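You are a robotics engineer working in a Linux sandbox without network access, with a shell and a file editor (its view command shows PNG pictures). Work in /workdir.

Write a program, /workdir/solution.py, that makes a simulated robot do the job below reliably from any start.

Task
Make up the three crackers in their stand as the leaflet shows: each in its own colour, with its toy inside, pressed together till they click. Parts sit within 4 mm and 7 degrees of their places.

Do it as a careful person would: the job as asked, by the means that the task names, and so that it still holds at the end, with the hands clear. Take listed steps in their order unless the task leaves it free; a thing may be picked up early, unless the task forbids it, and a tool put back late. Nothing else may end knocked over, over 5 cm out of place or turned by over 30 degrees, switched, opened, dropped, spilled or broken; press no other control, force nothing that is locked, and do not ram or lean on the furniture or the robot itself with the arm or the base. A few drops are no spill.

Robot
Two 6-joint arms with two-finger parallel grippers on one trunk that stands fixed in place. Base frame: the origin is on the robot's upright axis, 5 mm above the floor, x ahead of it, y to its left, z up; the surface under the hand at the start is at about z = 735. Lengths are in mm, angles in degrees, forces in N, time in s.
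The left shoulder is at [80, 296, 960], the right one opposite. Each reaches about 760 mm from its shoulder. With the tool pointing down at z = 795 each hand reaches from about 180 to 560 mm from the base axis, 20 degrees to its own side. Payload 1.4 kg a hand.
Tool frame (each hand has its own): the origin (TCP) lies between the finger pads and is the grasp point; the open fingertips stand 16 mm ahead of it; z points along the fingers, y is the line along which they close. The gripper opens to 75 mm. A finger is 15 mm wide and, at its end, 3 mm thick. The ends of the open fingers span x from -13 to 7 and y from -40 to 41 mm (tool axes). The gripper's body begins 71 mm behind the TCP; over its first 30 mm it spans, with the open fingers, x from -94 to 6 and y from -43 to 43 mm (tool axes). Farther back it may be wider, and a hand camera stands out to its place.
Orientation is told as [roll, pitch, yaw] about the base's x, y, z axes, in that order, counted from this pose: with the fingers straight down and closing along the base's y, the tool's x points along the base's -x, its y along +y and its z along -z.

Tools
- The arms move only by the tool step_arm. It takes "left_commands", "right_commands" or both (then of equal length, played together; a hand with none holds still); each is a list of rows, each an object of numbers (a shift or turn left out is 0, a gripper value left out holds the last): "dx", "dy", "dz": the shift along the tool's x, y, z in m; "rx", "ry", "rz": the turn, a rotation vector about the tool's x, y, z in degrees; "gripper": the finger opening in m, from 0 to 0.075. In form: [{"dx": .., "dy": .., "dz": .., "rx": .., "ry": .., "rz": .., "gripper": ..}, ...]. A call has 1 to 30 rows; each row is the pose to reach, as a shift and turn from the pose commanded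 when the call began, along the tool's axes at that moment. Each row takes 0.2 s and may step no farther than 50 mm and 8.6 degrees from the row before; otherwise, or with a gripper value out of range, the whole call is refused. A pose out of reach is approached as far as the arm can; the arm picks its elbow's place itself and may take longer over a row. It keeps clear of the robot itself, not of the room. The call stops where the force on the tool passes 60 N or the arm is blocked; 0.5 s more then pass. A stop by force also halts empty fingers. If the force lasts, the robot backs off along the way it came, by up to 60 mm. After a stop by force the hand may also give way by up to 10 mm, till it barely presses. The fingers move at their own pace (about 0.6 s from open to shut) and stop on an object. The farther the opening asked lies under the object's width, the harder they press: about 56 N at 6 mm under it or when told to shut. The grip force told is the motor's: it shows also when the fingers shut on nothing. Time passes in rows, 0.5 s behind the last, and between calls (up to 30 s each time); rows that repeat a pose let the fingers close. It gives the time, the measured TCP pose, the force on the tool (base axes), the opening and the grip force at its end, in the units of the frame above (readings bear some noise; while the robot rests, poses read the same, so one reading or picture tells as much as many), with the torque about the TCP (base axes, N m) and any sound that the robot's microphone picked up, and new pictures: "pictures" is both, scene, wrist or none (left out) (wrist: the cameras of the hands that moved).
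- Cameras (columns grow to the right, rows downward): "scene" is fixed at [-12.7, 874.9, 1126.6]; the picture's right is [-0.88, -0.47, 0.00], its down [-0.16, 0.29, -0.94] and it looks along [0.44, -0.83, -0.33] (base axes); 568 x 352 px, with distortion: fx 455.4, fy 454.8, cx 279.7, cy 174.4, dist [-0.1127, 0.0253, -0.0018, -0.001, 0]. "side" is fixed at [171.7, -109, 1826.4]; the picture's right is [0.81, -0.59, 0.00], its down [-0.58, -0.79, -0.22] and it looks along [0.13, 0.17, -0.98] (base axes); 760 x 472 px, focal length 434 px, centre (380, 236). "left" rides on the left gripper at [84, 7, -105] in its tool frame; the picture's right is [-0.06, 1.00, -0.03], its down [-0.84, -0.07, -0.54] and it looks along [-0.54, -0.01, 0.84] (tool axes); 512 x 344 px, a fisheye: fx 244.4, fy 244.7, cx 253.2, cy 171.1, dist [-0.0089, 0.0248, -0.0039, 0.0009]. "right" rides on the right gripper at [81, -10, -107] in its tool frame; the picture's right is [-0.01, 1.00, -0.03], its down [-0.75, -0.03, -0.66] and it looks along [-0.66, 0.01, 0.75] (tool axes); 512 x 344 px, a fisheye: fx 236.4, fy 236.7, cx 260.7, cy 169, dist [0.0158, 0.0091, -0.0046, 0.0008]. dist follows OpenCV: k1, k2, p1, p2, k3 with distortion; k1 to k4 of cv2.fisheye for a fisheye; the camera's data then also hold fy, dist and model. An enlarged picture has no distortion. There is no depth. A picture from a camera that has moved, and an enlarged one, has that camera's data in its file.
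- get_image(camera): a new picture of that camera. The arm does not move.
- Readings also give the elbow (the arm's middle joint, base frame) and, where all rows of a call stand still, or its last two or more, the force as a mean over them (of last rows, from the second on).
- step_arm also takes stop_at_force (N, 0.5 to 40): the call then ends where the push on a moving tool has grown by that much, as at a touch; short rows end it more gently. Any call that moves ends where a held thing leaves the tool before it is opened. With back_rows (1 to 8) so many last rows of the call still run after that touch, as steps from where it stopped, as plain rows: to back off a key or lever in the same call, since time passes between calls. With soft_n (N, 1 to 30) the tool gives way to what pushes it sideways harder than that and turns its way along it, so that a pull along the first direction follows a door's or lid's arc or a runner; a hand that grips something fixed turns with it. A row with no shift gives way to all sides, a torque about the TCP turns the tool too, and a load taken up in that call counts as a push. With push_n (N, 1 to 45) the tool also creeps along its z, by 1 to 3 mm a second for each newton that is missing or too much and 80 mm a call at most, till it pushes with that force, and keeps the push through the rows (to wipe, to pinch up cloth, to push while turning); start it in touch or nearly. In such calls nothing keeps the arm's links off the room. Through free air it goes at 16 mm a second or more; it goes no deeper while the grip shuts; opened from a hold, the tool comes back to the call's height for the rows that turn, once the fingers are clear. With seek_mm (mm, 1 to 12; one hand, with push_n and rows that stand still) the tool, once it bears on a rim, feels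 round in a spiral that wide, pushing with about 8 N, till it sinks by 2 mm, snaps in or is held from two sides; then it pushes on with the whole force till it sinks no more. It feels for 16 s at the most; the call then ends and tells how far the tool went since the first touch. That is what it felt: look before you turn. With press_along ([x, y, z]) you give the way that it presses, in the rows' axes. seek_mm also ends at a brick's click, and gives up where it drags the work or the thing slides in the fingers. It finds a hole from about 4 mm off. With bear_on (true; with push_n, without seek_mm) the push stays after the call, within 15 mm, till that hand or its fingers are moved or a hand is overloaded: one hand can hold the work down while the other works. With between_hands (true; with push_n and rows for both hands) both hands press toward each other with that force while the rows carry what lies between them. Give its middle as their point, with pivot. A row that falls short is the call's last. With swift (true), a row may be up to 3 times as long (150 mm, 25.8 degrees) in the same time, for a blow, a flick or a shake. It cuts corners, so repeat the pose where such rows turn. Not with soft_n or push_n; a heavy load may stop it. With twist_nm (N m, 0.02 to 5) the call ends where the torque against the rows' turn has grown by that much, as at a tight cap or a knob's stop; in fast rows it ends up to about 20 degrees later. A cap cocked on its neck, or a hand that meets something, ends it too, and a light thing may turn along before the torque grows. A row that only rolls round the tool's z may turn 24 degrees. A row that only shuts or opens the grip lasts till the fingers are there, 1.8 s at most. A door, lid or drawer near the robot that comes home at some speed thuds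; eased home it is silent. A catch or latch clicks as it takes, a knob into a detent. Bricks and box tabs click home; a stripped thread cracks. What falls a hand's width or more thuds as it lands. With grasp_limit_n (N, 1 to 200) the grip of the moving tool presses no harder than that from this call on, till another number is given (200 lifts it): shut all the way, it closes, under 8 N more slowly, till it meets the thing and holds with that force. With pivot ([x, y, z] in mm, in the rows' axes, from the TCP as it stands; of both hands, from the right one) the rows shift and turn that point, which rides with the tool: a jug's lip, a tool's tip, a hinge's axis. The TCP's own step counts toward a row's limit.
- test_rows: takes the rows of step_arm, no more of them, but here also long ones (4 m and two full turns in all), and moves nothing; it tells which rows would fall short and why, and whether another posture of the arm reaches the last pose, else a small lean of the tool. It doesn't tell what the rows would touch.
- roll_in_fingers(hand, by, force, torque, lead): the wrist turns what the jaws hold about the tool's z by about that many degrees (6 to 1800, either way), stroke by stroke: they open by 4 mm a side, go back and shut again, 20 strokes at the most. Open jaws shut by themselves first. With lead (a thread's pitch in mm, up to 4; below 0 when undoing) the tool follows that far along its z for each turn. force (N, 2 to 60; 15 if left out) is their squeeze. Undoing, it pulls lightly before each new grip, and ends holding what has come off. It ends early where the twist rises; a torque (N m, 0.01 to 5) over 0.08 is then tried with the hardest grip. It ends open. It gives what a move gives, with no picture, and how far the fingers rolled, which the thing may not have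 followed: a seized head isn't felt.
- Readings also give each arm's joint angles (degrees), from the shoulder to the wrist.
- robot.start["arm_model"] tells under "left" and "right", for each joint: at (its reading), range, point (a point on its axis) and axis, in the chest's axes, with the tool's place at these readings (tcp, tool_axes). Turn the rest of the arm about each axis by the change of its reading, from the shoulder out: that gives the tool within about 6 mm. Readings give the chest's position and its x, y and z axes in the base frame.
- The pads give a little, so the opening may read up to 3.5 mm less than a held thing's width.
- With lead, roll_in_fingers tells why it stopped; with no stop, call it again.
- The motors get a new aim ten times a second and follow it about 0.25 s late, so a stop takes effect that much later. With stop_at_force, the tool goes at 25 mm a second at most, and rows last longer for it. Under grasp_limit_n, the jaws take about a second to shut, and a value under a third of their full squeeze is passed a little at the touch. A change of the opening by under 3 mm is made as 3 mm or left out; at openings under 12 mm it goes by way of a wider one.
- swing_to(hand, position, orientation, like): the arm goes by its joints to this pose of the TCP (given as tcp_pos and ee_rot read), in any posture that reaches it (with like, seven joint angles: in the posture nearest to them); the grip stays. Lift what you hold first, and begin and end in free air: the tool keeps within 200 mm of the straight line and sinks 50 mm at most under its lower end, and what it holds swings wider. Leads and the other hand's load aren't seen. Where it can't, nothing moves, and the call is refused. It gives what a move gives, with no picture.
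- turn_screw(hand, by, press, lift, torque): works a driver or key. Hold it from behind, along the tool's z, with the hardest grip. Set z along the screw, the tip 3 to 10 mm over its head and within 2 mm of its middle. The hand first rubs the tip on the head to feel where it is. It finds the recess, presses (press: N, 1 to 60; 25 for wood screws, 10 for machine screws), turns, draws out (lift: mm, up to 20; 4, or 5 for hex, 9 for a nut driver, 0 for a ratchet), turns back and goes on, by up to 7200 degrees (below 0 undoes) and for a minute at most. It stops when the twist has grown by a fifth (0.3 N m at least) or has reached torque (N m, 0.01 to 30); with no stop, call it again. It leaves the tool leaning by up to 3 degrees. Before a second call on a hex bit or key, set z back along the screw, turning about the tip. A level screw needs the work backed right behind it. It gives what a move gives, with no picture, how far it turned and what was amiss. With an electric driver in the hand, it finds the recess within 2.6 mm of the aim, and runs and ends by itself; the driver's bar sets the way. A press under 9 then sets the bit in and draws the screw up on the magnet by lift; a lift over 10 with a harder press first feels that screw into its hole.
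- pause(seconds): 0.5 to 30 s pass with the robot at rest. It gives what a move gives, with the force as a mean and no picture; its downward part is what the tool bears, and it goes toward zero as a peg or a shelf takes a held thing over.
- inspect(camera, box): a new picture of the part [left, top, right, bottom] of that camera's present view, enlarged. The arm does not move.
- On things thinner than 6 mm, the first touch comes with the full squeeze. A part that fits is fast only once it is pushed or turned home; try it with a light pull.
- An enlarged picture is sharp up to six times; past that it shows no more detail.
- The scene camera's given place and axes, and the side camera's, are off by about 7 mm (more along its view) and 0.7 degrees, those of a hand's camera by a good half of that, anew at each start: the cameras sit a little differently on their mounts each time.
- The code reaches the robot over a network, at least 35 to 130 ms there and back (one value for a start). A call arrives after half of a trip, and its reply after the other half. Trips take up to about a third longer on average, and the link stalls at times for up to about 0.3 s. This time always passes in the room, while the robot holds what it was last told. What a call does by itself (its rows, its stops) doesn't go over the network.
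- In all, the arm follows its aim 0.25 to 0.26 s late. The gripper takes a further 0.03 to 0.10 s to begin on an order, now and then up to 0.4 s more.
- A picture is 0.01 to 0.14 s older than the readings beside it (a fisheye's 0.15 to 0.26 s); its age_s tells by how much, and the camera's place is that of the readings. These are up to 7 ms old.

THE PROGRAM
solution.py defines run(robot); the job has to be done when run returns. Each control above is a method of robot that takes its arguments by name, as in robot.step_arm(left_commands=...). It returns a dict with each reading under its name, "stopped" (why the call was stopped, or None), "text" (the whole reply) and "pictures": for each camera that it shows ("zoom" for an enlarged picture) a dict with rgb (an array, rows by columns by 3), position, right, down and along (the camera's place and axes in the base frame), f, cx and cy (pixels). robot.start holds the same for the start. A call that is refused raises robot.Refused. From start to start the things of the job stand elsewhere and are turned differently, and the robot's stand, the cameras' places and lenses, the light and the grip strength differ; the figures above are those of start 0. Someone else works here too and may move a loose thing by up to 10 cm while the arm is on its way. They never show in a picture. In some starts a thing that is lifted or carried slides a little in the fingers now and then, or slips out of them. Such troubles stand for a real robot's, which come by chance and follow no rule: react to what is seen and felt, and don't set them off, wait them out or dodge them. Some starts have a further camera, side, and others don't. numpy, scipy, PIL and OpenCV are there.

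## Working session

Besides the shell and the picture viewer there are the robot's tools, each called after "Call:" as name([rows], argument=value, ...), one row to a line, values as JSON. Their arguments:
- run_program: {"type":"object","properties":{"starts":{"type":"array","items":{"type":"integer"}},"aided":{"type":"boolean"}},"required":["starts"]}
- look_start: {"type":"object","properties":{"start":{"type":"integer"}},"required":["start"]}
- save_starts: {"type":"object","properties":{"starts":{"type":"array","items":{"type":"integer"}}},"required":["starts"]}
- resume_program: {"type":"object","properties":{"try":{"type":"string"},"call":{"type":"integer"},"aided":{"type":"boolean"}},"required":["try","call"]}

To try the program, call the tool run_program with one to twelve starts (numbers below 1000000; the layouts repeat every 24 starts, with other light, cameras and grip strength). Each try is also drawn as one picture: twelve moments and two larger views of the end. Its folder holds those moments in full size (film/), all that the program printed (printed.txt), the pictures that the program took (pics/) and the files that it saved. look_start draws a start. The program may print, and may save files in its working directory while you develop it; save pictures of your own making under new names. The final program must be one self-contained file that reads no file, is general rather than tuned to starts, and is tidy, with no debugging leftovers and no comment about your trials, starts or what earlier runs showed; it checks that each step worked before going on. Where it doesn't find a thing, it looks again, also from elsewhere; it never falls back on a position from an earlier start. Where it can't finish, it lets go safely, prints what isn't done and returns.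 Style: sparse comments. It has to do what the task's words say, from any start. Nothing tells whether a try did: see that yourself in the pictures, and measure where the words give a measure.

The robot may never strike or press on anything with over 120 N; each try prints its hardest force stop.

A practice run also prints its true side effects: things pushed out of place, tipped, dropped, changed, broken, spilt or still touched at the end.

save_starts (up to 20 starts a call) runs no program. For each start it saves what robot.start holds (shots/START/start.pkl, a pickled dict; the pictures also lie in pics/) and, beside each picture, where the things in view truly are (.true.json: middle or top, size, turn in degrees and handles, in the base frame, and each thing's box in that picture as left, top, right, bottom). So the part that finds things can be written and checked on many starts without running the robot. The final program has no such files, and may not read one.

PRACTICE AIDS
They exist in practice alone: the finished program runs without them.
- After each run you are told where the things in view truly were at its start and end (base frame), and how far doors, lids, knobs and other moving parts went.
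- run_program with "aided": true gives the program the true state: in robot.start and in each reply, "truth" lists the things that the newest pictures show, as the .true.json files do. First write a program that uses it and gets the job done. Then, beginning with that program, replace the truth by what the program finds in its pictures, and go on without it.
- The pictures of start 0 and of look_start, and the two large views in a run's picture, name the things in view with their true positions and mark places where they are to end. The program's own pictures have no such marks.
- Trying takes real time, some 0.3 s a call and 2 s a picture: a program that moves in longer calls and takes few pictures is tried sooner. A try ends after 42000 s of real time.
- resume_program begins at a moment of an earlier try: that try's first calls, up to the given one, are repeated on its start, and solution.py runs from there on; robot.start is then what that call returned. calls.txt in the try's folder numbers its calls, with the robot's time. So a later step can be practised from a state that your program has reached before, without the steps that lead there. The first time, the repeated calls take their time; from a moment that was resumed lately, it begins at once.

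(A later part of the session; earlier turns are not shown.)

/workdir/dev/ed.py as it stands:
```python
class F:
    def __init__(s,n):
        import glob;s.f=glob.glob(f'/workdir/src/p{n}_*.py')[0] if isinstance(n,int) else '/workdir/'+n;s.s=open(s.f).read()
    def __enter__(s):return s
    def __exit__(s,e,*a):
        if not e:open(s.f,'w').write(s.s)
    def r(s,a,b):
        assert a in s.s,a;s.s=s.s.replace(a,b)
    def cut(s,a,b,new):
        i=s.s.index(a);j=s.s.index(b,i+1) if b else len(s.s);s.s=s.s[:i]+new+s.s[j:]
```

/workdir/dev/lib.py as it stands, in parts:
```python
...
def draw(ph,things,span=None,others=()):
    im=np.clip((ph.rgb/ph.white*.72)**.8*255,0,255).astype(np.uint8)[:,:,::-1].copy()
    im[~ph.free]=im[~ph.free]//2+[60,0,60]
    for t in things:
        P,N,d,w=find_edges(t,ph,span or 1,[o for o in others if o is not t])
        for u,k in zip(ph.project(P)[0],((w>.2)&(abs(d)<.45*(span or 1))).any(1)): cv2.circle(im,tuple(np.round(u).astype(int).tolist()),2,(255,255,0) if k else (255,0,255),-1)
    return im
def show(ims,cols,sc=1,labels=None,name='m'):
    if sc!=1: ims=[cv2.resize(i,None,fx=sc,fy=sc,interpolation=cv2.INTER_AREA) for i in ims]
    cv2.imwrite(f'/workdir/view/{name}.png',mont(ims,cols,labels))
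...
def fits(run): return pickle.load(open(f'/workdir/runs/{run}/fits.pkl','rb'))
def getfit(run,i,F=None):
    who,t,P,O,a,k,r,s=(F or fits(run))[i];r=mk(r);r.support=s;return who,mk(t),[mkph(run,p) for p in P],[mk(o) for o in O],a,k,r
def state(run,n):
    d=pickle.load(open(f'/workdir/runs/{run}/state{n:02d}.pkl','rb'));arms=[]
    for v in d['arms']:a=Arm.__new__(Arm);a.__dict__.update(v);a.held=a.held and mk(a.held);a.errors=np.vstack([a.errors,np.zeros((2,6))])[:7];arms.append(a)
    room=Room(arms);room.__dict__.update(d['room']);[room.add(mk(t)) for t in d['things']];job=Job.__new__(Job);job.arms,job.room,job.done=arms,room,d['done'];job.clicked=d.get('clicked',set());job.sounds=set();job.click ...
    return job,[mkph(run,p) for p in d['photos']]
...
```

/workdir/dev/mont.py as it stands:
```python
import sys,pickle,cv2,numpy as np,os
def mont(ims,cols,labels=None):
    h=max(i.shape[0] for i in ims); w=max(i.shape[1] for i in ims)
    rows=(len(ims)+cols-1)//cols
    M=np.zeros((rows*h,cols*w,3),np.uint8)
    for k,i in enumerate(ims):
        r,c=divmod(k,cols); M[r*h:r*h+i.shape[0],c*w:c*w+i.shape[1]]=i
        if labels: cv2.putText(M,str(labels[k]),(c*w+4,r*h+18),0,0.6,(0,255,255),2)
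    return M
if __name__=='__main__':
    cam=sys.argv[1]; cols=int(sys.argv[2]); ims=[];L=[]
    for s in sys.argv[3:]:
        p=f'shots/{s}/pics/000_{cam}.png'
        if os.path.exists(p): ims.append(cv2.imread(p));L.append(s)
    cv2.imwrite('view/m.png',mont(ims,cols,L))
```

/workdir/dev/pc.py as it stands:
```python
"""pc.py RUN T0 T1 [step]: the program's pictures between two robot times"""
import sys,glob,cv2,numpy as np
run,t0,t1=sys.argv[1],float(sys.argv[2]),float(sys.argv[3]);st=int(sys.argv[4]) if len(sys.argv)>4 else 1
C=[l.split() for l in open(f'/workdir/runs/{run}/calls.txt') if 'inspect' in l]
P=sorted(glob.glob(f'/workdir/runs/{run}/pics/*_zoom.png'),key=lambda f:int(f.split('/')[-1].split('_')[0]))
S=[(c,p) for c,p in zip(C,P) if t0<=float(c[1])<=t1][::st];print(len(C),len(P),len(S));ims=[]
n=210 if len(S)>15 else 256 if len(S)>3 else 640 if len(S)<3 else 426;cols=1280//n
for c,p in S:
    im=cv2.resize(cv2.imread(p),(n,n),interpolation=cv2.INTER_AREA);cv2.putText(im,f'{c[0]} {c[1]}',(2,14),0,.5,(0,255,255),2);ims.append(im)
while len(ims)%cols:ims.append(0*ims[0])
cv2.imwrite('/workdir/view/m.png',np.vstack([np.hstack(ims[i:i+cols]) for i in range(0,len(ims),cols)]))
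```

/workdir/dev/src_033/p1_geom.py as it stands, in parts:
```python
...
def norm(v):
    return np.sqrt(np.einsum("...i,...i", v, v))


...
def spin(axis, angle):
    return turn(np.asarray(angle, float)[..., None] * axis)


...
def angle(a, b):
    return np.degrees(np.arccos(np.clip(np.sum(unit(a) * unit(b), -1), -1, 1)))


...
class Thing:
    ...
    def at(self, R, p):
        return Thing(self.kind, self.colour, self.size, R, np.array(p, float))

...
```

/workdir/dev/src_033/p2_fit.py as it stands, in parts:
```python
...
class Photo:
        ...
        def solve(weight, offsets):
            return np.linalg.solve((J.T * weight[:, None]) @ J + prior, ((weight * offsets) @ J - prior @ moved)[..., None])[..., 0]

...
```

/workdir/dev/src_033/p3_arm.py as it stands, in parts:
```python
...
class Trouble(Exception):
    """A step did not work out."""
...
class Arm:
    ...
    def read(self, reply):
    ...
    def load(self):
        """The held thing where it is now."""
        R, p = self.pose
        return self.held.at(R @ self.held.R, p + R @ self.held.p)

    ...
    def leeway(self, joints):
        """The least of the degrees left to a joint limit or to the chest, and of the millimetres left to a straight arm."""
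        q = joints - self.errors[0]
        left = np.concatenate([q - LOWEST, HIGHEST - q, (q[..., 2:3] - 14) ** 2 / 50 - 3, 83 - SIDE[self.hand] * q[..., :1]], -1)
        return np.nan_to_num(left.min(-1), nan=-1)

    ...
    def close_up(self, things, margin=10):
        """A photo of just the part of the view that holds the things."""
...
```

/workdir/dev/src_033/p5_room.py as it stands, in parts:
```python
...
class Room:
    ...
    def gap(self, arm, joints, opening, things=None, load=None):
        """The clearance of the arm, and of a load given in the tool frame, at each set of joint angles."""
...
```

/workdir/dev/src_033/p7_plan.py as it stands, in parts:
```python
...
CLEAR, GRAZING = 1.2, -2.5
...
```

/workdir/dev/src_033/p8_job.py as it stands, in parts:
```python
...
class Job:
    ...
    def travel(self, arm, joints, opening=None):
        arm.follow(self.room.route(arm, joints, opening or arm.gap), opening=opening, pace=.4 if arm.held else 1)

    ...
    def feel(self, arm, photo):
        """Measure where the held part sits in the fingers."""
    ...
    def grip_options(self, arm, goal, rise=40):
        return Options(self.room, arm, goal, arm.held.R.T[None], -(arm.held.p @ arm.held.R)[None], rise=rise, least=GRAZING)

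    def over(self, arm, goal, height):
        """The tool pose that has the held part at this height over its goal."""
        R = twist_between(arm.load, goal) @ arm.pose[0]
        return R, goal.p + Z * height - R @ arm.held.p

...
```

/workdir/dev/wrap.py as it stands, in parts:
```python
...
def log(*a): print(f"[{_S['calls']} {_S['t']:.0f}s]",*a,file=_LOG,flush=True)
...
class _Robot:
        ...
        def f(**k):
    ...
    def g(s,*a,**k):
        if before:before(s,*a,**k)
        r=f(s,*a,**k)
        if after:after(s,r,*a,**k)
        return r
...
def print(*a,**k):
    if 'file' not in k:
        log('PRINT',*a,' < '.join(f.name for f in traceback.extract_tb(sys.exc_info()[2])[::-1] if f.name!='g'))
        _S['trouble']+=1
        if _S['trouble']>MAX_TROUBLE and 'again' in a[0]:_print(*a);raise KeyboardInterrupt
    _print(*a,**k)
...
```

```bash
cd /workdir/dev && cat > t_lag.py <<'E'
from lib import *
for r in sorted(x for x in os.listdir('../runs') if x[:3] in('032','033')):
    L=np.array([[a['lag'] for a in pickle.load(open(f,'rb'))['arms']] for f in sorted(glob.glob(f'../runs/{r}/state*.pkl'))])
    print(r[9:],abs(L).max((0,1,2)).round(1),open(f'../runs/{r}/log.txt').read().count('RESYNC'),end=' | ')
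E
python t_lag.py; echo; grep -h RESYNC ../runs/03[23]*/log.txt | grep -v "\['follow\|\['photo" | cut -c1-150; python pc.py 033_start125 830 870
```

```text
210 [0.5 1.3 1.2 1.2 0.8 0.7] 1 | 211 [0.6 1.2 1.4 1.  0.9 1. ] 0 | 212 [0.7 1.1 1.3 1.4 1.  0.9] 0 | 214 [0.6 1.3 1.9 1.4 1.2 0.9] 6 | 216 [1.4 1.8 1.4 1.5 1.  0.8] 4 | 217 [0.6 1.3 1.8 1.1 0.8 0.7] 1 | 218 [0.5 1.  1.1 1.1 0.8 0.7] 0 | 219 [0.8 1.4 1.4 1.6 0.9 1.4] 2 | 220 [0.6 1.2 1.1 1.5 1.3 1. ] 3 | 90 [1.  1.4 1.1 1.2 1.  0.7] 0 | 91 [0.7 1.2 1.1 1.3 0.8 0.8] 0 | 92 [0.7 1.1 1.6 1.  0.9 0.9] 1 | 121 [0.7 1.2 1.2 0.9 0.9 0.7] 0 | 122 [0.9 1.  1.5 1.4 0.8 1.5] 2 | 125 [1.4 1.8 1.8 1.4 1.1 0.9] 7 | 126 [0.8 1.2 1.3 1.3 0.9 0.9] 0 | 127 [0.7 1.  1.3 0.9 0.8 1.1] 0 | 128 [0.6 1.2 1.2 1.5 1.  0.8] 0 | 129 [1.2 1.8 1.5 1.9 1.3 1.1] 2 | 130 [0.9 1.1 1.2 1.3 1.4 0.9] 1 | 131 [0.7 1.2 1.4 1.  0.9 0.7] 0 | 133 [0.7 1.2 1.7 1.2 1.3 0.9] 1 | 134 [0.7 1.3 1.2 1.  0.8 0.8] 0 | 135 [0.8 1.  1.  1.3 0.8 0.7] 0 | 
[265 443s] RESYNC right [ 0.4  2.  -3.1  2.2  0.1  0. ] [25.4 71.2 39.1 27.4 -3.7 -1.6] ['line', 'settle', 'grasp', 'step']
[378 596s] RESYNC right [-0.6  1.7 -3.1  2.2 -1.1  0.2] [39.  53.4 57.  65.9  1.4 -3.1] ['line', 'settle', 'lower', 'insert', 'place', 'step']
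[494 746s] RESYNC left [ 0.5  1.8 -4.8  1.9  0.7 -0.4] [ -9.8  33.4  38.7  84.6   7.8 -27.1] ['travel', 'survey', 'work', 'run', 'run', '<module>']
[1054 1613s] RESYNC left [ 0.8  1.9 -4.4  2.   0.8 -0.3] [-10.   33.5  38.2  84.7   7.6 -27.4] ['travel', 'survey', 'work', 'run', 'run', '<module>']
[702 1066s] RESYNC left [-0.3  2.1 -3.5  1.3  0.6  0.6] [-4.3 48.4 42.8 61.8  6.9 23.7] ['travel', 'tamp', 'step', 'work']
[970 1391s] RESYNC left [-0.3  1.7 -3.   1.4 -0.1  0.1] [-26.2  52.6  34.   75.5  -1.7   0.6] ['travel', 'tamp', 'step', 'work']
[860 1252s] RESYNC left [-0.   2.1 -3.2  2.2 -0.  -0. ] [-30.4  38.7  41.7  78.   -3.1  -6.7] ['back_off', 'tamp', 'step', 'work']
[849 1195s] RESYNC left [ 1.  -1.8  0.7  3.   0.9  1.9] [-25.8  23.8 140.2 -54.1  57.4  17.4] ['back_off', 'release', 'place', 'step', 'work']
[513 754s] RESYNC right [ 0.4  1.1 -3.2  1.8 -0.6  0.7] [  9.2  34.1  38.   84.5 -10.9  26.5] ['travel', 'survey', 'work', 'run', 'run', '<module>']
[550 837s] RESYNC left [-0.4 -0.2  2.7 -4.8  0.8 -3.1] [ -10.3   47.5   90.8   26.6   80.9 -110.4] ['line', 'settle', 'lower', 'place', 'step']
[646 998s] RESYNC left [-0.4  2.5 -3.9  1.5 -0.4 -0.6] [-33.5  52.6  40.1  69.4 -16.4 -38.9] ['travel', 'tamp', 'step', 'work']
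[579 840s] RESYNC right [ 1.1  3.1  1.   0.4 -0.1  0.1] [ -5.2  39.6  98.8   9.3 -15.6 -26.1] ['line', 'settle', 'grasp', 'step']
[581 842s] RESYNC right [ 0.9  3.1  1.1  1.  -0.2 -0. ] [ -5.1  39.7  98.7   9.3 -15.6 -26.1] ['line', 'settle', 'grasp', 'step']
[737 1110s] RESYNC right [ 0.1 -1.4  3.  -1.9  0.2  0.3] [ 31.1  62.7  30.7  67.7 -26.8 -57.6] ['line', 'settle', 'lower', 'place', 'step']
[1406 2132s] RESYNC left [ 1.8 -2.1  3.1 -1.9  0.2 -0.1] [41.3 21.9 65.9 79.2 25.5 73.2] ['travel', 'survey', 'work', 'run', 'run', '<module>']
[692 1107s] RESYNC left [-1.   0.1  1.7 -3.1 -0.9 -1.5] [ -0.9  11.7 150.2 -55.2  55.7  20.3] ['line', 'settle', 'lower', 'insert', 'place', 'step']
[713 1110s] RESYNC right [-0.1 -0.  -0.  -3.1  1.2 -2.5] [  58.5   26.5  108.5   34.2   75.1 -101.7] ['travel', 'place', 'step', 'work', 'run']
[773 1138s] RESYNC left [ 0.   2.2 -3.2  1.2  0.8  0.8] [-31.7  37.6  47.5  71.9   7.   17.4] ['travel', 'tamp', 'step', 'work']
424 424 5
```

```bash
cd /workdir/dev && cat > /tmp/e.py <<'E'
from ed import F
with F(7) as f:
    f.r('''def rests(room''','''def grounded(room, thing, R, spot):
    """The thing, so turned, touching the mat at this spot."""
    return thing.at(R, np.r_[spot[:2], room.floor + thing.at(R, spot).stature])


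def rests(room''')
    f.r('''                poses.append(thing.at(spin(Z, yaw) @ spin(X, tilt), spot))
                poses[-1].p[2] = room.floor + poses[-1].stature
''','''                poses.append(grounded(room, thing, spin(Z, yaw) @ spin(X, tilt), spot))
''')
with F(8) as f:
    f.r('''        if angle(load.axis, goal.axis) > 10 and not self.room.gap(arm, arm.solve(*self.over(arm, goal, 0)), arm.gap) > GRAZING:
''','''        if not self.can_right(arm, goal):
''')
    f.r("t.support + .05 * (t is best)","t.support + .1 * (t is best)")
    f.r('''    def lower(self''','''    def can_right(self, arm, goal):
        """Whether the hand has the room to turn what it holds like the goal."""
        joints = arm.solve(*self.over(arm, goal, 0))
        return angle(arm.load.axis, goal.axis) < 10 or arm.leeway(joints) > 0 and self.room.gap(arm, joints, arm.gap) > GRAZING

    def lower(self''')
    f.cut('''        """Put the held thing on the mat: on this''','''        for height in 30, 5:''','''        """Put the held thing on the mat: on this rest if the grip allows, else on any, else turned as it is."""
        room, load = self.room, arm.load
        stable = rests(room, load, False) + rests(room, load, True)
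        for poses, bearable in ([rest] if rest else [], 40), (stable, 70), ([grounded(room, load, load.R, t.p) for t in stable], np.inf):
            options = min((self.grip_options(arm, pose) for pose in poses), default=None,
                          key=lambda o: o.cost[0] + angle(o.thing.axis, Z) / 10 + norm(o.thing.p - load.p) / 100)
            if options and options.cost[0] < bearable:
                break
        else:
            raise Trouble(f"there is no place to set the {load} down")
        self.travel(arm, arm.solve(options.R[0], options.p[0] + 40 * Z))
        load = self.feel(arm, arm.close_up([arm.load]))
        rest = options.thing if self.can_right(arm, options.thing) else grounded(room, load, load.R, options.thing.p)
''')
E
PYTHONPATH=. python /tmp/e.py; cat > t_sd.py <<'E'
from lib import *
job,_=state('033_start129',8);arm=job.arms[1];room=job.room;load=arm.load;print(load.p,arm.held.p,angle(load.axis,Z))
st=rests(room,load,False)+rests(room,load,True)
print([min(job.grip_options(arm,p).cost[0] for p in P) for P in(st,[grounded(room,load,load.R,t.p) for t in st])])
F=fits('033_start129');show([cv2.resize(draw(g[2][0],[g[-1]]),(400,400)) for i in(151,152,153) for g in[getfit('033_start129',i,F)]],3)
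E
python t_sd.py
```

```text
[ 456.53 -271.01  862.61] [-2.18  0.34 18.15] 61.05164941441901
[np.float64(inf), np.float64(inf)]
```

View /workdir/view/m.png

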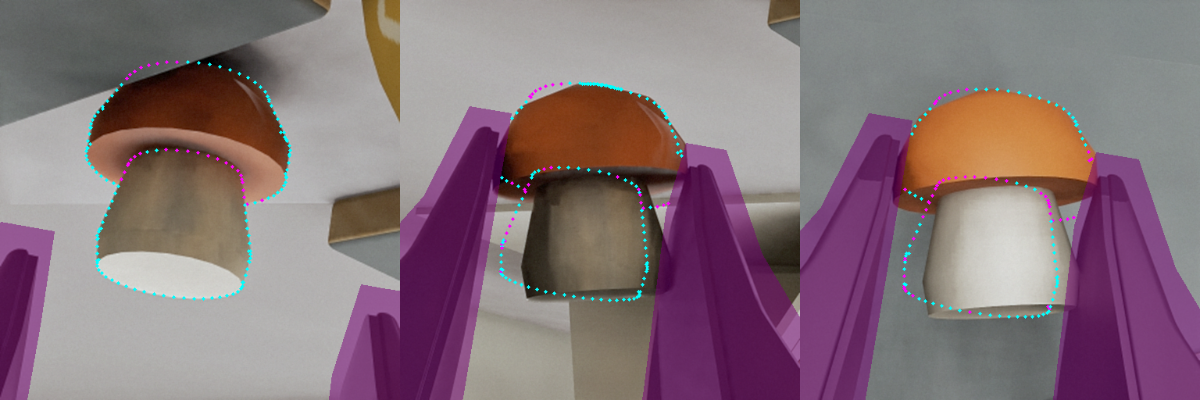

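```bash
cd /workdir && cat mk.sh && wc -l src/p*.py && cat src/p8*.py
```

```text
#!/bin/bash
cd /workdir; cat src/p*.py $@ > solution.py; python -m py_compile solution.py && rm -rf __pycache__
   416 src/p1_geom.py
   168 src/p2_fit.py
   229 src/p3_arm.py
   129 src/p4_calib.py
   183 src/p5_room.py
   203 src/p6_find.py
   186 src/p7_plan.py
   580 src/p8_job.py
  2094 total


# ---------------------------------------------------------------- the job

# postures of the left arm; the right one mirrors them
SURVEY = np.array([[26, 23, 81, 82, 33, -77], [-23, 0, 83, 84, -17, -64], [-42, 3, 123, 77, -31, 28],
                   [-17, 31, 76, 83, -27, 64], [-10, 35, 36, 84, 8, -25], [-16, -11, 86, 83, -4, 32],
                   [3, -18, 129, 47, 30, 67], [2, 36, 42, 84, -8, 20], [41, 21, 68, 77, 26, 73]], float)
PARK = np.array([55, -15, 100, 70, 0, 0.])
SQUEEZE = {"foot": 22, "toy": 14, "tube": 15, "crown": 22}
IN_HAND = (8, 1, 8, 1, 12, 1)
AT_REST = (12, 12, 1.5, 4, 4, 20)
SPANS = (10, 5, 2.5, 1.5)
HARDEST_PUSH = 48


def mirrored(arm, q):
    return q * np.where([1, 0, 0, 0, 1, 1], -SIDE[arm.hand], 1)


def twist_between(a, b):
    """The least turn that sets thing a like thing b."""
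    return b.R @ a.R.T if isinstance(a.shape, Block) else align(a.axis, b.axis)


def underside(thing):
    return thing.p - thing.axis * thing.height / 2


def top_of(thing):
    return thing.p + thing.axis * thing.height / 2


def offset(thing, goal):
    """How far the thing's underside is beside and above its place, and its tilt."""
    shift = underside(thing) - underside(goal)
    return norm(shift[:2]), shift[2], angle(thing.axis, goal.axis)


def seated(thing, goal, tolerance=3):
    beside, above, tilt = offset(thing, goal)
    return beside < tolerance and abs(above) < tolerance and tilt < 2 * tolerance


def engaged(thing, goal):
    """Whether a push fit is far enough in to stand by itself."""
    beside, above, tilt = offset(thing, goal)
    return thing.kind in PUSH_FITS and beside < 5.5 and -5.5 < above < DEPTH[thing.kind] * thing.size - 2 and tilt < 11


def leaning(thing):
    """Poses of a part that stands crooked on its seat."""
    twists = turn(16 * ring(np.arange(0, 360, 60)))
    return [thing.at(twist @ thing.R, underside(thing) + 5 * Z + twist @ thing.axis * thing.height / 2) for twist in twists]


def locate(thing, photo, others, loose=AT_REST, enough=.8):
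    """Fit a thing close to where it is expected and, failing that, farther afield."""
    near = fit(thing, [photo], others, SPANS, loose)
    far = fit(thing, [photo], others, (20,) + SPANS, (12, 12, 8) + loose[3:]) if near.support < enough else near
    return far if far.support > near.support + .1 else near


class Job:
    def __init__(self, robot):
        self.robot, self.sounds, self.done, self.clicked, self.click_force = robot, set(), set(), set(), 12
        self.arms = [Arm(robot, hand, self.sounds) for hand in SIDE]
        self.room, self.watcher, self.doubts = Room(self.arms), None, dict.fromkeys(PARTS, 0)
        self.setbacks = Trouble, robot.Refused, ValueError, LookupError

    # ---- moving about

    def travel(self, arm, joints, opening=None):
        arm.follow(self.room.route(arm, joints, opening or arm.gap), opening=opening, pace=.4 if arm.held else 1)

    def park(self, *arms):
        for arm in sorted(arms, key=lambda arm: self.room.gap(arm, arm.joints, arm.gap)):
            if abs(arm.joints - mirrored(arm, PARK)).max() > 10:
                self.travel(arm, mirrored(arm, PARK), None if arm.held else 75)

    def partner(self, arm):
        return self.arms[arm is self.arms[0]]

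    def back_off(self, arm):
        """Draw the open hand away along the clearest of a few lines."""
        (R, p), shares = arm.pose, np.linspace(.15, 1, 6)[:, None]
        ways = unit(np.array([-R[:, 2], Z - 2 * R[:, 2], Z - R[:, 2], Z, Z - R[:, 0], Z + R[:, 0]])) * BACK_OFF
        joints = arm.solve(R, p + shares * ways[:, None])
        gaps = np.where(arm.leeway(joints) > 0, self.room.gap(arm, np.nan_to_num(joints), arm.gap), -99)
        best = (np.minimum(gaps, 3).sum(1) - np.arange(len(ways))).argmax()
        reachable = joints[best][np.logical_and.accumulate(gaps[best] > -99)]
        if len(reachable):
            arm.follow(reachable)

    # ---- looking

    def first_survey(self):
        room, photos = self.room, []
        for arm in self.arms:
            arm.take_up()
        for shift in np.array([[0] * 6, [6, -4, -3, -5, 0, 12], [-5, -6, 0, -8, 0, -12]]):
            for q, arm in itertools.product(SURVEY + shift, self.arms):
                arm.follow(mirrored(arm, q), opening=75)
                photos.append(arm.photo())
            with contextlib.suppress(Trouble):
                points = calibrate(self.arms, photos)
                room.leaflets = find_leaflets(points, room.floor)
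                find(room, [STAND], photos)
            if STAND in room.things:
                break
        else:
            raise Trouble("the stand is nowhere to be seen")
        stand = room.things[STAND]
        room.size, room.floor = stand.size, stand.p[2] - stand.height / 2
        room.mat, room.leaflets = find_mat(room, photos), find_leaflets(points, room.floor)
        self.search(photos)

    def survey(self, thorough):
        """Look over the whole table again, from further places if thorough, and find what is no longer where it was."""
        room, photos = self.room, []
        self.sounds.discard("thud")
        for arm in self.arms:
            postures = list(mirrored(arm, SURVEY))
            for x, y in lattice([280, 560], [80, 330, 580]) if thorough else ():
                place = np.array([x, -SIDE[arm.hand] * y, room.floor + 20])
                with contextlib.suppress(Trouble):
                    postures.append(room.viewpoint(arm, [Thing("toy", "red", 1, np.eye(3), place)], 80))
            for q in postures:
                with contextlib.suppress(Trouble):
                    if room.gap(arm, q, 75) > 25:
                        self.travel(arm, q, 75)
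                        photos.append(arm.photo())
            self.park(arm)
        self.follow_stand(photos)
        for known in [thing for key, thing in room.things.items() if key not in self.done | {STAND}]:
            seen = room.add(judge(known, photos, room.others(known)))
            if seen.merit < .15 or norm(seen.p - known.p) > 6 or norm(turn_of(twist_between(known, seen))) > 15:
                del room.things[known.key]
        for colour in COLOURS:
            self.recheck(colour, photos)
        self.search(photos, 7 if thorough else 4)

    def follow_stand(self, photos):
        """Find the stand again, in case it has slid."""
        room, known = self.room, self.room.things[STAND]
        seen = judge(known, photos, room.others(known))
        if seen.merit < .25:
            seen = ranked([seen] + candidates(room, known, photos, 4))[0]
        if seen.merit < .1:
            raise Trouble("the stand is nowhere to be seen")
        self.move_work((seen.p - known.p) * [1, 1, 0], heading(seen.R[:, 0]) - heading(known.R[:, 0]))

    def move_work(self, shift, yaw=0):
        """Note a new place for the stand and all that is built on it."""
        room, twist, middle = self.room, spin(Z, yaw), self.room.things[STAND].p
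        for thing in [room.things[key] for key in self.done | {STAND}]:
            room.add(thing.at(twist @ thing.R, middle + shift + twist @ (thing.p - middle)))

    def recheck(self, colour, photos):
        """Go down a cracker to the first part that shows in its place. Those above it are no longer done."""
        room = self.room
        for key in [key for key in PARTS[::-1] if key[1] == colour and base_key(*key) in self.done | {STAND}]:
            goal = seat(room, *key)
            if key in self.done or key not in room.things:
                seen = judge(room.add(goal), photos, room.others(goal))
                if seen.merit < .25 or not seated(seen, goal):
                    seen = self.examine(goal, goal.kind == "toy") if key in self.done or seen.merit > .1 else None
                if seen and key in self.done and seated(goal.at(goal.R, seen.p) if str(goal) == "die" else seen, goal, 8):
                    return
                self.done.discard(key)
                del room.things[key]
                if seen:
                    room.add(seen)
            if key in room.things and key[0] in PUSH_FITS and norm(room.things[key].p - goal.p) < 30:
                return

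    def search(self, photos, count=4):
        """Find the missing parts, and whatever else lies about."""
        room, missing = self.room, [key for key in PARTS if key not in self.room.things]
        find(room, [key for key in missing if key[0] != "toy"], photos, count)
        for key in sorted(missing, key=lambda key: key[0] == "toy"):
            if key not in room.things or room.things[key].merit < .27:
                self.find_closely(Thing(*key, room.size), photos, count)
        self.park(*self.arms)
        room.clutter = find_clutter(room, photos)

    def find_closely(self, thing, photos, count):
        """Take a close look at the likeliest places of a thing that is too small or unclear to tell from afar."""
        room, visited = self.room, []
        for guess in sorted(candidates(room, thing, photos, count), key=lambda t: -t.merit * room.nearness(t.p)):
            likely = guess.merit > .08 and not any(overlap(guess, other) for other in room.others(thing))
            if likely and len(visited) < count - 2 and all(norm(guess.p - p) > 25 for p in visited):
                visited.append(guess.p)
                if seen := self.examine(guess, True):
                    room.add(seen)
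                    return

    def examine(self, guess, any_pose):
        """The thing's pose from close-ups of two sides, or None if it is not there."""
        room, photos, others = self.room, [], self.room.others(guess)
        for arm in sorted(self.arms, key=lambda a: norm(guess.p - shoulder(a.hand))):
            with contextlib.suppress(Trouble):
                while len(photos) < 2:
                    self.park(self.partner(arm))
                    self.travel(arm, room.viewpoint(arm, [guess], 35 + 15 * len(photos), [p.p for p in photos]), 75)
                    photos.append(arm.close_up([guess], 1.5 * guess.radius))
        guesses = guesses_at(room, guess, guess.p, photos, guess.kind != "toy") if any_pose and photos else leaning(guess)
        seen = ranked(judge(trial, photos, others) for trial in [guess, *guesses])[0]
        least = {"die": .62, "bell": .72, "toadstool": .68}.get(str(guess), .6 if any_pose else .45) + .2 * (1 - room.nearness(seen.p))
        return seen if seen.support > least else None

    def compare(self, thing, photos, in_front=()):
        """Measure a part against the one that it goes on; each photo tells the two ways across its line of sight.
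        Gives the part with its tilt corrected and its place relative to it, or None if no photo shows both."""
        room, goal = self.room, seat(self.room, *thing.key)
        base, others = room.things[base_key(*thing.key)], [*room.others(thing), *in_front]
        weights, values = [np.diag([.01, .01, .03])], [[underside(goal) - underside(thing), thing.axis, 0 * Z]]
        for photo in photos:
            top = locate(thing, photo, others, (4, 4, 3.5, 2, 2, 2), .55)
            under = locate(base, photo, [t for t in others if t is not base] + [top], (4, 4, 3.5, .3, .3, .7), .55)
            if min(top.support, under.support) > .42:
                ray = unit(goal.p - photo.p)
                weights.append((np.eye(3) - .98 * np.outer(ray, ray)) * top.support * under.support)
                place = under.world(base.local(underside(goal)))
                values.append([place - underside(top), top.axis, place - underside(goal)])
        if len(weights) == 1:
            return None
        way, axis, shift = np.linalg.solve(sum(weights), (weights @ inverse(np.array(values))).sum(0)).T
        self.move_work(shift * [.6, .6, 0])
        goal.p = goal.p - underside(goal) + underside(thing) + way
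        return thing.at(align(thing.axis, axis) @ thing.R, underside(thing) + unit(axis) * thing.height / 2), goal

    def joint_photos(self, arm, thing):
        goal = seat(self.room, *thing.key)
        under = goal.at(goal.R, goal.p - 12 * Z) if thing.kind == "foot" else self.room.things[base_key(*thing.key)]
        photos = [hand.close_up([thing, under], 25 if thing.kind == "foot" else 10) for hand in (arm, self.watcher) if hand]
        if self.watcher:
            photos[1].balls = placed(hand_balls(arm, arm.gap), *arm.pose)
        return photos

    def measure(self, arm, thing=None):
        """The given or else the held part, and its place, as this arm reckons. The watcher moves if it sees too little."""
        eyes = []
        while True:
            photos = self.joint_photos(arm, thing or arm.load)
            if measured := self.compare(thing or self.feel(arm, photos[0]), photos):
                return measured
            eyes.append(photos[-1].p)
            if len(eyes) == 3:
                raise Trouble(f"the {thing or arm.held} does not show over its place")
            self.post_watcher(arm, thing or arm.load, eyes)

    def sight(self, arm):
        """Where the held part has to go."""
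        load, goal = self.measure(arm)
        arm.hold(load)
        if not self.can_right(arm, goal):
            raise Trouble(f"the {load} has turned in the fingers")
        return goal

    def feel(self, arm, photo):
        """Measure where the held part sits in the fingers."""
        load, (R, p), things = arm.load, arm.pose, self.room.things.values()
        if arm.gap < 5:
            raise Trouble(f"the {load} is no longer in the fingers")
        best = fit(load, [photo], things, (12, 6, 3, 1.5), IN_HAND, R)
        for slide, tilt in lattice([0, 14], [0, -20, 20, -45, 45])[1:]:
            if best.support < .55:
                twist = spin(R[:, 1], tilt)
                trial = load.at(twist @ load.R, p + twist @ (load.p - p) - Z * slide * load.radius / 22)
                best = max(best, fit(trial, [photo], things, (12, 6, 3, 1.5), IN_HAND, R), key=lambda t: t.support + .1 * (t is best))
        if best.support < .3:
            raise Trouble(f"the {load} does not show in the fingers")
        arm.hold(best)
        return best

    # ---- handling

    def grasp(self, plan):
        """Close the fingers on the thing. False if a last look shows that the plan no longer fits it."""
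        room, arm, thing = self.room, plan.arm, plan.thing
        room.mishaps[thing.key] += 1
        self.travel(arm, arm.solve(plan.R, plan.p - BACK_OFF * plan.R[:, 2]), plan.opening)
        seen = locate(thing, arm.close_up([thing]), room.others(thing))
        if seen.support < .5:
            del room.things[thing.key]
            raise Trouble(f"the {thing} is not where it was")
        twist = twist_between(thing, room.add(seen))
        if norm((seen.p - thing.p)[:2]) > 4 + 3 * room.mishaps[thing.key] or norm(turn_of(twist)) > 12:
            seen.p[2] = thing.p[2] - thing.stature + seen.stature
            return False
        R, p = twist @ plan.R, seen.p + twist @ (plan.p - thing.p)
        if arm.leeway(arm.solve(R, p)) < 2 or thing.kind == "toy" and str(thing) != "die":
            R = plan.R
        arm.settle(R, p - 40 * R[:, 2], 1.5)
        arm.settle(R, p, 1, tries=4)
        arm.fingers(0, grasp_limit_n=SQUEEZE[thing.kind])
        if not .55 * plan.span < arm.gap < plan.span + 4:
            arm.fingers(plan.opening)
            raise Trouble(f"the fingers missed the {thing}")
        arm.hold(room.things.pop(thing.key))
        arm.held.p[1] = 0
        room.mishaps[thing.key] -= 1
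        self.clicked.discard(thing.key)
        self.sounds.discard("click")
        return True

    def lift(self, arm, height=40):
        R, p = arm.pose
        arm.line(R, p + Z * height)
        self.feel(arm, arm.close_up([arm.load]))

    def grip_options(self, arm, goal, rise=40):
        return Options(self.room, arm, goal, arm.held.R.T[None], -(arm.held.p @ arm.held.R)[None], rise=rise, least=GRAZING)

    def over(self, arm, goal, height):
        """The tool pose that has the held part at this height over its goal."""
        R = twist_between(arm.load, goal) @ arm.pose[0]
        return R, goal.p + Z * height - R @ arm.held.p

    def can_right(self, arm, goal):
        """Whether the hand has the room to turn what it holds like the goal."""
        joints = arm.solve(*self.over(arm, goal, 0))
        return angle(arm.load.axis, goal.axis) < 10 or arm.leeway(joints) > 0 and self.room.gap(arm, joints, arm.gap) > GRAZING

    def lower(self, arm, goal, height, tolerance, tries=6):
        R, p = self.over(arm, goal, height)
        arm.settle(R, p, tolerance, arm.held.p - R[2] * goal.stature, tries)

    def ease_down(self, arm, goal, height):
        arm.ease(*self.over(arm, goal, height))

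    def release(self, arm, thing, opening):
        arm.fingers(opening)
        arm.held = None
        self.room.add(thing)
        self.back_off(arm)

    def set_down(self, arm, rest=None):
        """Put the held thing on the mat: on this rest if the grip allows, else on any, else turned as it is."""
        room, load = self.room, arm.load
        stable = rests(room, load, False) + rests(room, load, True)
        for poses, bearable in ([rest] if rest else [], 40), (stable, 70), ([grounded(room, load, load.R, t.p) for t in stable], np.inf):
            options = min((self.grip_options(arm, pose) for pose in poses), default=None,
                          key=lambda o: o.cost[0] + angle(o.thing.axis, Z) / 10 + norm(o.thing.p - load.p) / 100)
            if options and options.cost[0] < bearable:
                break
        else:
            raise Trouble(f"there is no place to set the {load} down")
        self.travel(arm, arm.solve(options.R[0], options.p[0] + 40 * Z))
        load = self.feel(arm, arm.close_up([arm.load]))
        rest = options.thing if self.can_right(arm, options.thing) else grounded(room, load, load.R, options.thing.p)
        for height in 30, 5:
            self.lower(arm, rest, height, 1.5, 3)
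        self.ease_down(arm, rest, -1.5)
        self.release(arm, arm.load, options.opening[0])

    def post_watcher(self, arm, thing, eyes=()):
        """Bring the other hand's camera to see the thing's joint from the side, out of the working arm's way."""
        watcher, goal, (R, p) = self.partner(arm), seat(self.room, *thing.key), arm.pose
        rise = thing.p[2] - goal.p[2] if arm.held else 30
        p = p - Z * rise
        joints = arm.solve(R, p + [Z * rise, 0 * Z, -BACK_OFF * R[:, 2]])
        joints = np.where(np.isnan(joints), arm.joints, joints)
        body = np.vstack(np.concatenate([placed(OTHER_HAND, *arm.forward(joints)), arm_balls(arm, joints)], 1))
        hand = np.vstack([placed(hand_balls(arm, arm.gap), R, p), arm_balls(arm, joints[1])])
        joint = goal.at(goal.R, goal.p if goal.kind == "foot" else underside(goal))
        joint.key, joint.size = base_key(*goal.key), goal.size * (2 if goal.kind == "toy" else 1)
        self.watcher, eyes = watcher, [arm.camera(joints[1])[1], *eyes]
        for _ in range(2):
            with contextlib.suppress(Trouble):
                return self.travel(watcher, self.room.viewpoint(watcher, [joint], 25, eyes, hand, body), 75)
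        self.watcher = None
        self.park(watcher)

    def place(self, arm):
        """Carry the held part to its seat and put it in."""
        room, kind, key = self.room, arm.held.kind, arm.held.key
        options = self.grip_options(arm, seat(room, *key), HOVER[kind])
        if options.cost[0] > 40:
            room.detours[key] += 1
            return self.set_down(arm)
        self.travel(arm, arm.solve(options.R[0], options.p[0] + Z * HOVER[kind]))
        self.post_watcher(arm, arm.load)
        goal = self.sight(arm)
        if kind == "tube":
            self.check_toy(arm)
            self.lower(arm, goal, HOVER[kind] - 12, 1.2)
            goal = self.sight(arm)
        self.lower(arm, goal, HOVER[kind] - 15, 1.2)
        goal = self.insert(arm, goal)
        self.release(arm, goal, options.opening[0])
        self.check(arm, goal, kind not in PUSH_FITS)

    def check_toy(self, arm):
        """See that the toy still stands in its place before its tube hides it."""
        toy = self.room.things["toy", arm.held.colour]
        measured = self.compare(toy, self.joint_photos(arm, toy), [arm.load])
        if not (measured and seated(*measured, 3.5) or self.doubts[toy.key]):
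            self.doubts[toy.key] += 1
            if measured:
                self.done.discard(toy.key)
            raise Trouble(f"the {toy} does not show in its place")

    def insert(self, arm, goal):
        """Line the held part up and ease it down, anew whenever it lands on the rim."""
        depth, rest = DEPTH[goal.kind] * goal.size, 3 if goal.kind in PUSH_FITS else -.6
        for attempt in range(4 if goal.kind == "foot" else 7):
            self.lower(arm, goal, depth + 7, 1.2)
            goal = self.sight(arm)
            for tolerance in .6, .7, .9, 1.1:
                self.lower(arm, goal, depth + 2, .35, 8)
                goal = self.sight(arm)
                if offset(arm.load, goal)[0] < tolerance:
                    break
            for nudge in range(3):
                self.ease_down(arm, goal, rest - nudge)
                goal = self.sight(arm)
                beside, above, _ = offset(arm.load, goal)
                if engaged(arm.load, goal):
                    return goal
                if (above > depth - 4) if depth else (beside > 1.6 + .15 * attempt):
                    break
                if above < rest + 1.8 or nudge == 2:
                    return goal
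        self.room.mishaps[goal.key] += 2
        raise Trouble(f"the {goal} does not go in")

    def tamp(self, thing):
        """Press a part home with the fingertips on its top."""
        room, goal, leans = self.room, seat(self.room, *thing.key), np.arange(-45, 46, 5)
        grip_R, tips = spin(Y, leans) @ DOWN, [1.5, 0, 16] - np.clip(leans / 3, -3, 3)[:, None] * X
        choices = [Options(room, arm, thing, grip_R, Z * thing.height / 2 - apply(grip_R, tips), rise=30, push=36) for arm in self.arms]
        plan = Plan(choices, choices, room.rng.random(len(leans)) * room.mishaps[thing.key])
        if np.isinf(plan.cost):
            raise Trouble(f"neither hand can press the {thing}")
        arm = plan.arm
        self.travel(arm, arm.solve(plan.R, plan.p + 30 * Z), 2 * thing.radius - 6 if thing.kind == "tube" else 18)
        self.post_watcher(arm, thing)
        force = self.press_home(arm, self.touch(arm, thing, plan.R, (top_of(thing) - plan.p) @ plan.R))
        self.back_off(arm)
        self.doubts[thing.key] += force >= HARDEST_PUSH
        self.check(arm, goal, force > self.click_force if thing.key in self.clicked else self.doubts[thing.key] > 2)

    def touch(self, arm, thing, R, tip):
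        """Set the point between the fingertips on the middle of the thing's top. Gives the thing as last seen."""
        for attempt in range(9):
            thing = locate(thing, arm.close_up([thing]), self.room.others(thing))
            if thing.support < .45:
                raise Trouble(f"the {thing} is not where it was")
            p, miss = top_of(thing) - R @ tip, abs((top_of(thing) - arm.pose[1]) @ arm.pose[0] - tip)
            if (miss < (2.5, .6 + .1 * attempt if thing.kind == "tube" else 3, 3)).all():
                return thing
            arm.settle(R, p + Z * (3.5 if attempt else 12), .5 if attempt else 1.5, tip)
            if attempt:
                arm.ease(R, p - 1.5 * Z)
        raise Trouble(f"the fingertips keep missing the {thing}")

    def press_home(self, arm, thing):
        """Push down in steps to a little over the force that clicks, unless the hand wanders off. Gives the force reached."""
        (R, p), gap, force, steady = arm.pose, arm.gap, 0, 0
        while force < HARDEST_PUSH and (thing.key not in self.clicked or force < self.click_force + 4):
            last, force = force, force + (6 if force < 12 else 3)
            if steady == last and norm(arm.forward(arm.aim)[1] - arm.forward(arm.q)[1]) < 160:
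                steady = force
                arm.press(R, p, top_of(thing), force)
            else:
                arm.surge(force / steady)
            self.note_sounds(thing, force)
            moved = arm.pose[1] - p
            if -moved[2] > 8 + force / 3:
                self.unwedge(arm, gap)
                return force
            if abs(moved @ R[:, 1]) > (2.8 if thing.kind == "tube" else 5) or norm(moved[:2]) > 6:
                break
        for share in .7, .4, .15, 0:
            arm.press(R, p, top_of(thing), steady * share)
        arm.ease(R, p + 8 * Z)
        return force

    def unwedge(self, arm, gap):
        """Stop pushing where the hand is, and let fingers that slid off a rim give way as it forced them to."""
        arm.strain = np.zeros(6)
        arm.send([arm.q])
        if abs(arm.gap - gap) > 1:
            arm.fingers(arm.gap + 12 * np.sign(arm.gap - gap))

    def note_sounds(self, thing, force=0):
        """A click is this part going home. A pop may be any joint opening, which pressing the crowns shuts again."""
        if "click" in self.sounds:
            self.clicked.add(thing.key)
            self.click_force = min(max(self.click_force, force), HARDEST_PUSH - 4)
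        if "pop" in self.sounds:
            self.done -= {("crown", colour) for colour in COLOURS}
        self.sounds -= {"click", "pop"}

    def check(self, arm, thing, finished):
        """Count a part as done if nothing is left to do to it and it shows in its place."""
        seen, goal = self.measure(arm, thing)
        self.room.add(seen.at(seen.R, seen.p - goal.p + seat(self.room, *thing.key).p))
        if finished and seated(seen, goal):
            self.done.add(thing.key)
        else:
            self.room.mishaps[thing.key] += 1
        self.note_sounds(thing)

    # ---- the order of work

    def step(self):
        """Work on the easiest part of the leaflet's first unfinished step."""
        room, kind = self.room, next(key[0] for key in PARTS if key not in self.done)
        loose = [thing for key, thing in room.things.items() if key not in self.done | {STAND}]
        due = [thing for thing in loose if thing.kind == kind]
        if not due:
            raise Trouble(f"a {kind} is nowhere to be seen")
        for thing in due:
            if engaged(thing, seat(room, *thing.key)):
                return self.tamp(thing)
        plan = next_plan(room, due, [thing for thing in loose if thing.p[2] - thing.stature < room.floor + 30])
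        if self.grasp(plan):
            self.lift(plan.arm)
            if plan.final:
                self.place(plan.arm)
            else:
                room.detours[plan.thing.key] += 1
                self.set_down(plan.arm, plan.goal)

    def let_go(self):
        """Set down whatever is held and bring both hands clear."""
        for arm in self.arms:
            if arm.held and engaged(arm.load, seat(self.room, *arm.held.key)):
                self.release(arm, arm.load, arm.gap + 12)
            if arm.held and arm.gap > 5:
                with contextlib.suppress(Trouble):
                    self.lift(arm, 45)
            for _ in range(3):
                if arm.held and arm.gap > 5:
                    with contextlib.suppress(Trouble):
                        self.park(self.partner(arm))
                        self.set_down(arm)
            if arm.held:
                arm.fingers(min(arm.gap + 20, 75))
                arm.held = None
            if self.room.gap(arm, arm.joints, arm.gap) < 15:
                self.back_off(arm)
        self.park(*self.arms)

    def work(self):
        self.first_survey()
        troubles = 0
        for _ in range(60):
            try:
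                if troubles:
                    self.let_go()
                    self.survey(thorough=troubles > 1)
                if len(self.done) == len(PARTS):
                    return
                self.step()
                self.park(*self.arms)
                if "thud" in self.sounds:
                    raise Trouble("something was heard to fall")
                troubles = 0
            except self.setbacks as error:
                troubles += 1
                if troubles > 5:
                    raise
                print(f"Looking again: {error}.")


def run(robot):
    job = Job(robot)
    try:
        job.work()
    except job.setbacks as error:
        print(f"Giving up: {error}.")
    with contextlib.suppress(*job.setbacks):
        job.let_go()
    left = [f"the {Thing(*key)} is not in place" for key in PARTS if key not in job.done]
    left += [f"the {Thing(*key)} was not heard to click" for key in job.done - job.clicked if key[0] in PUSH_FITS]
    print(f"Not done: {'; '.join(left)}." if left else "All three crackers are made up.")
```

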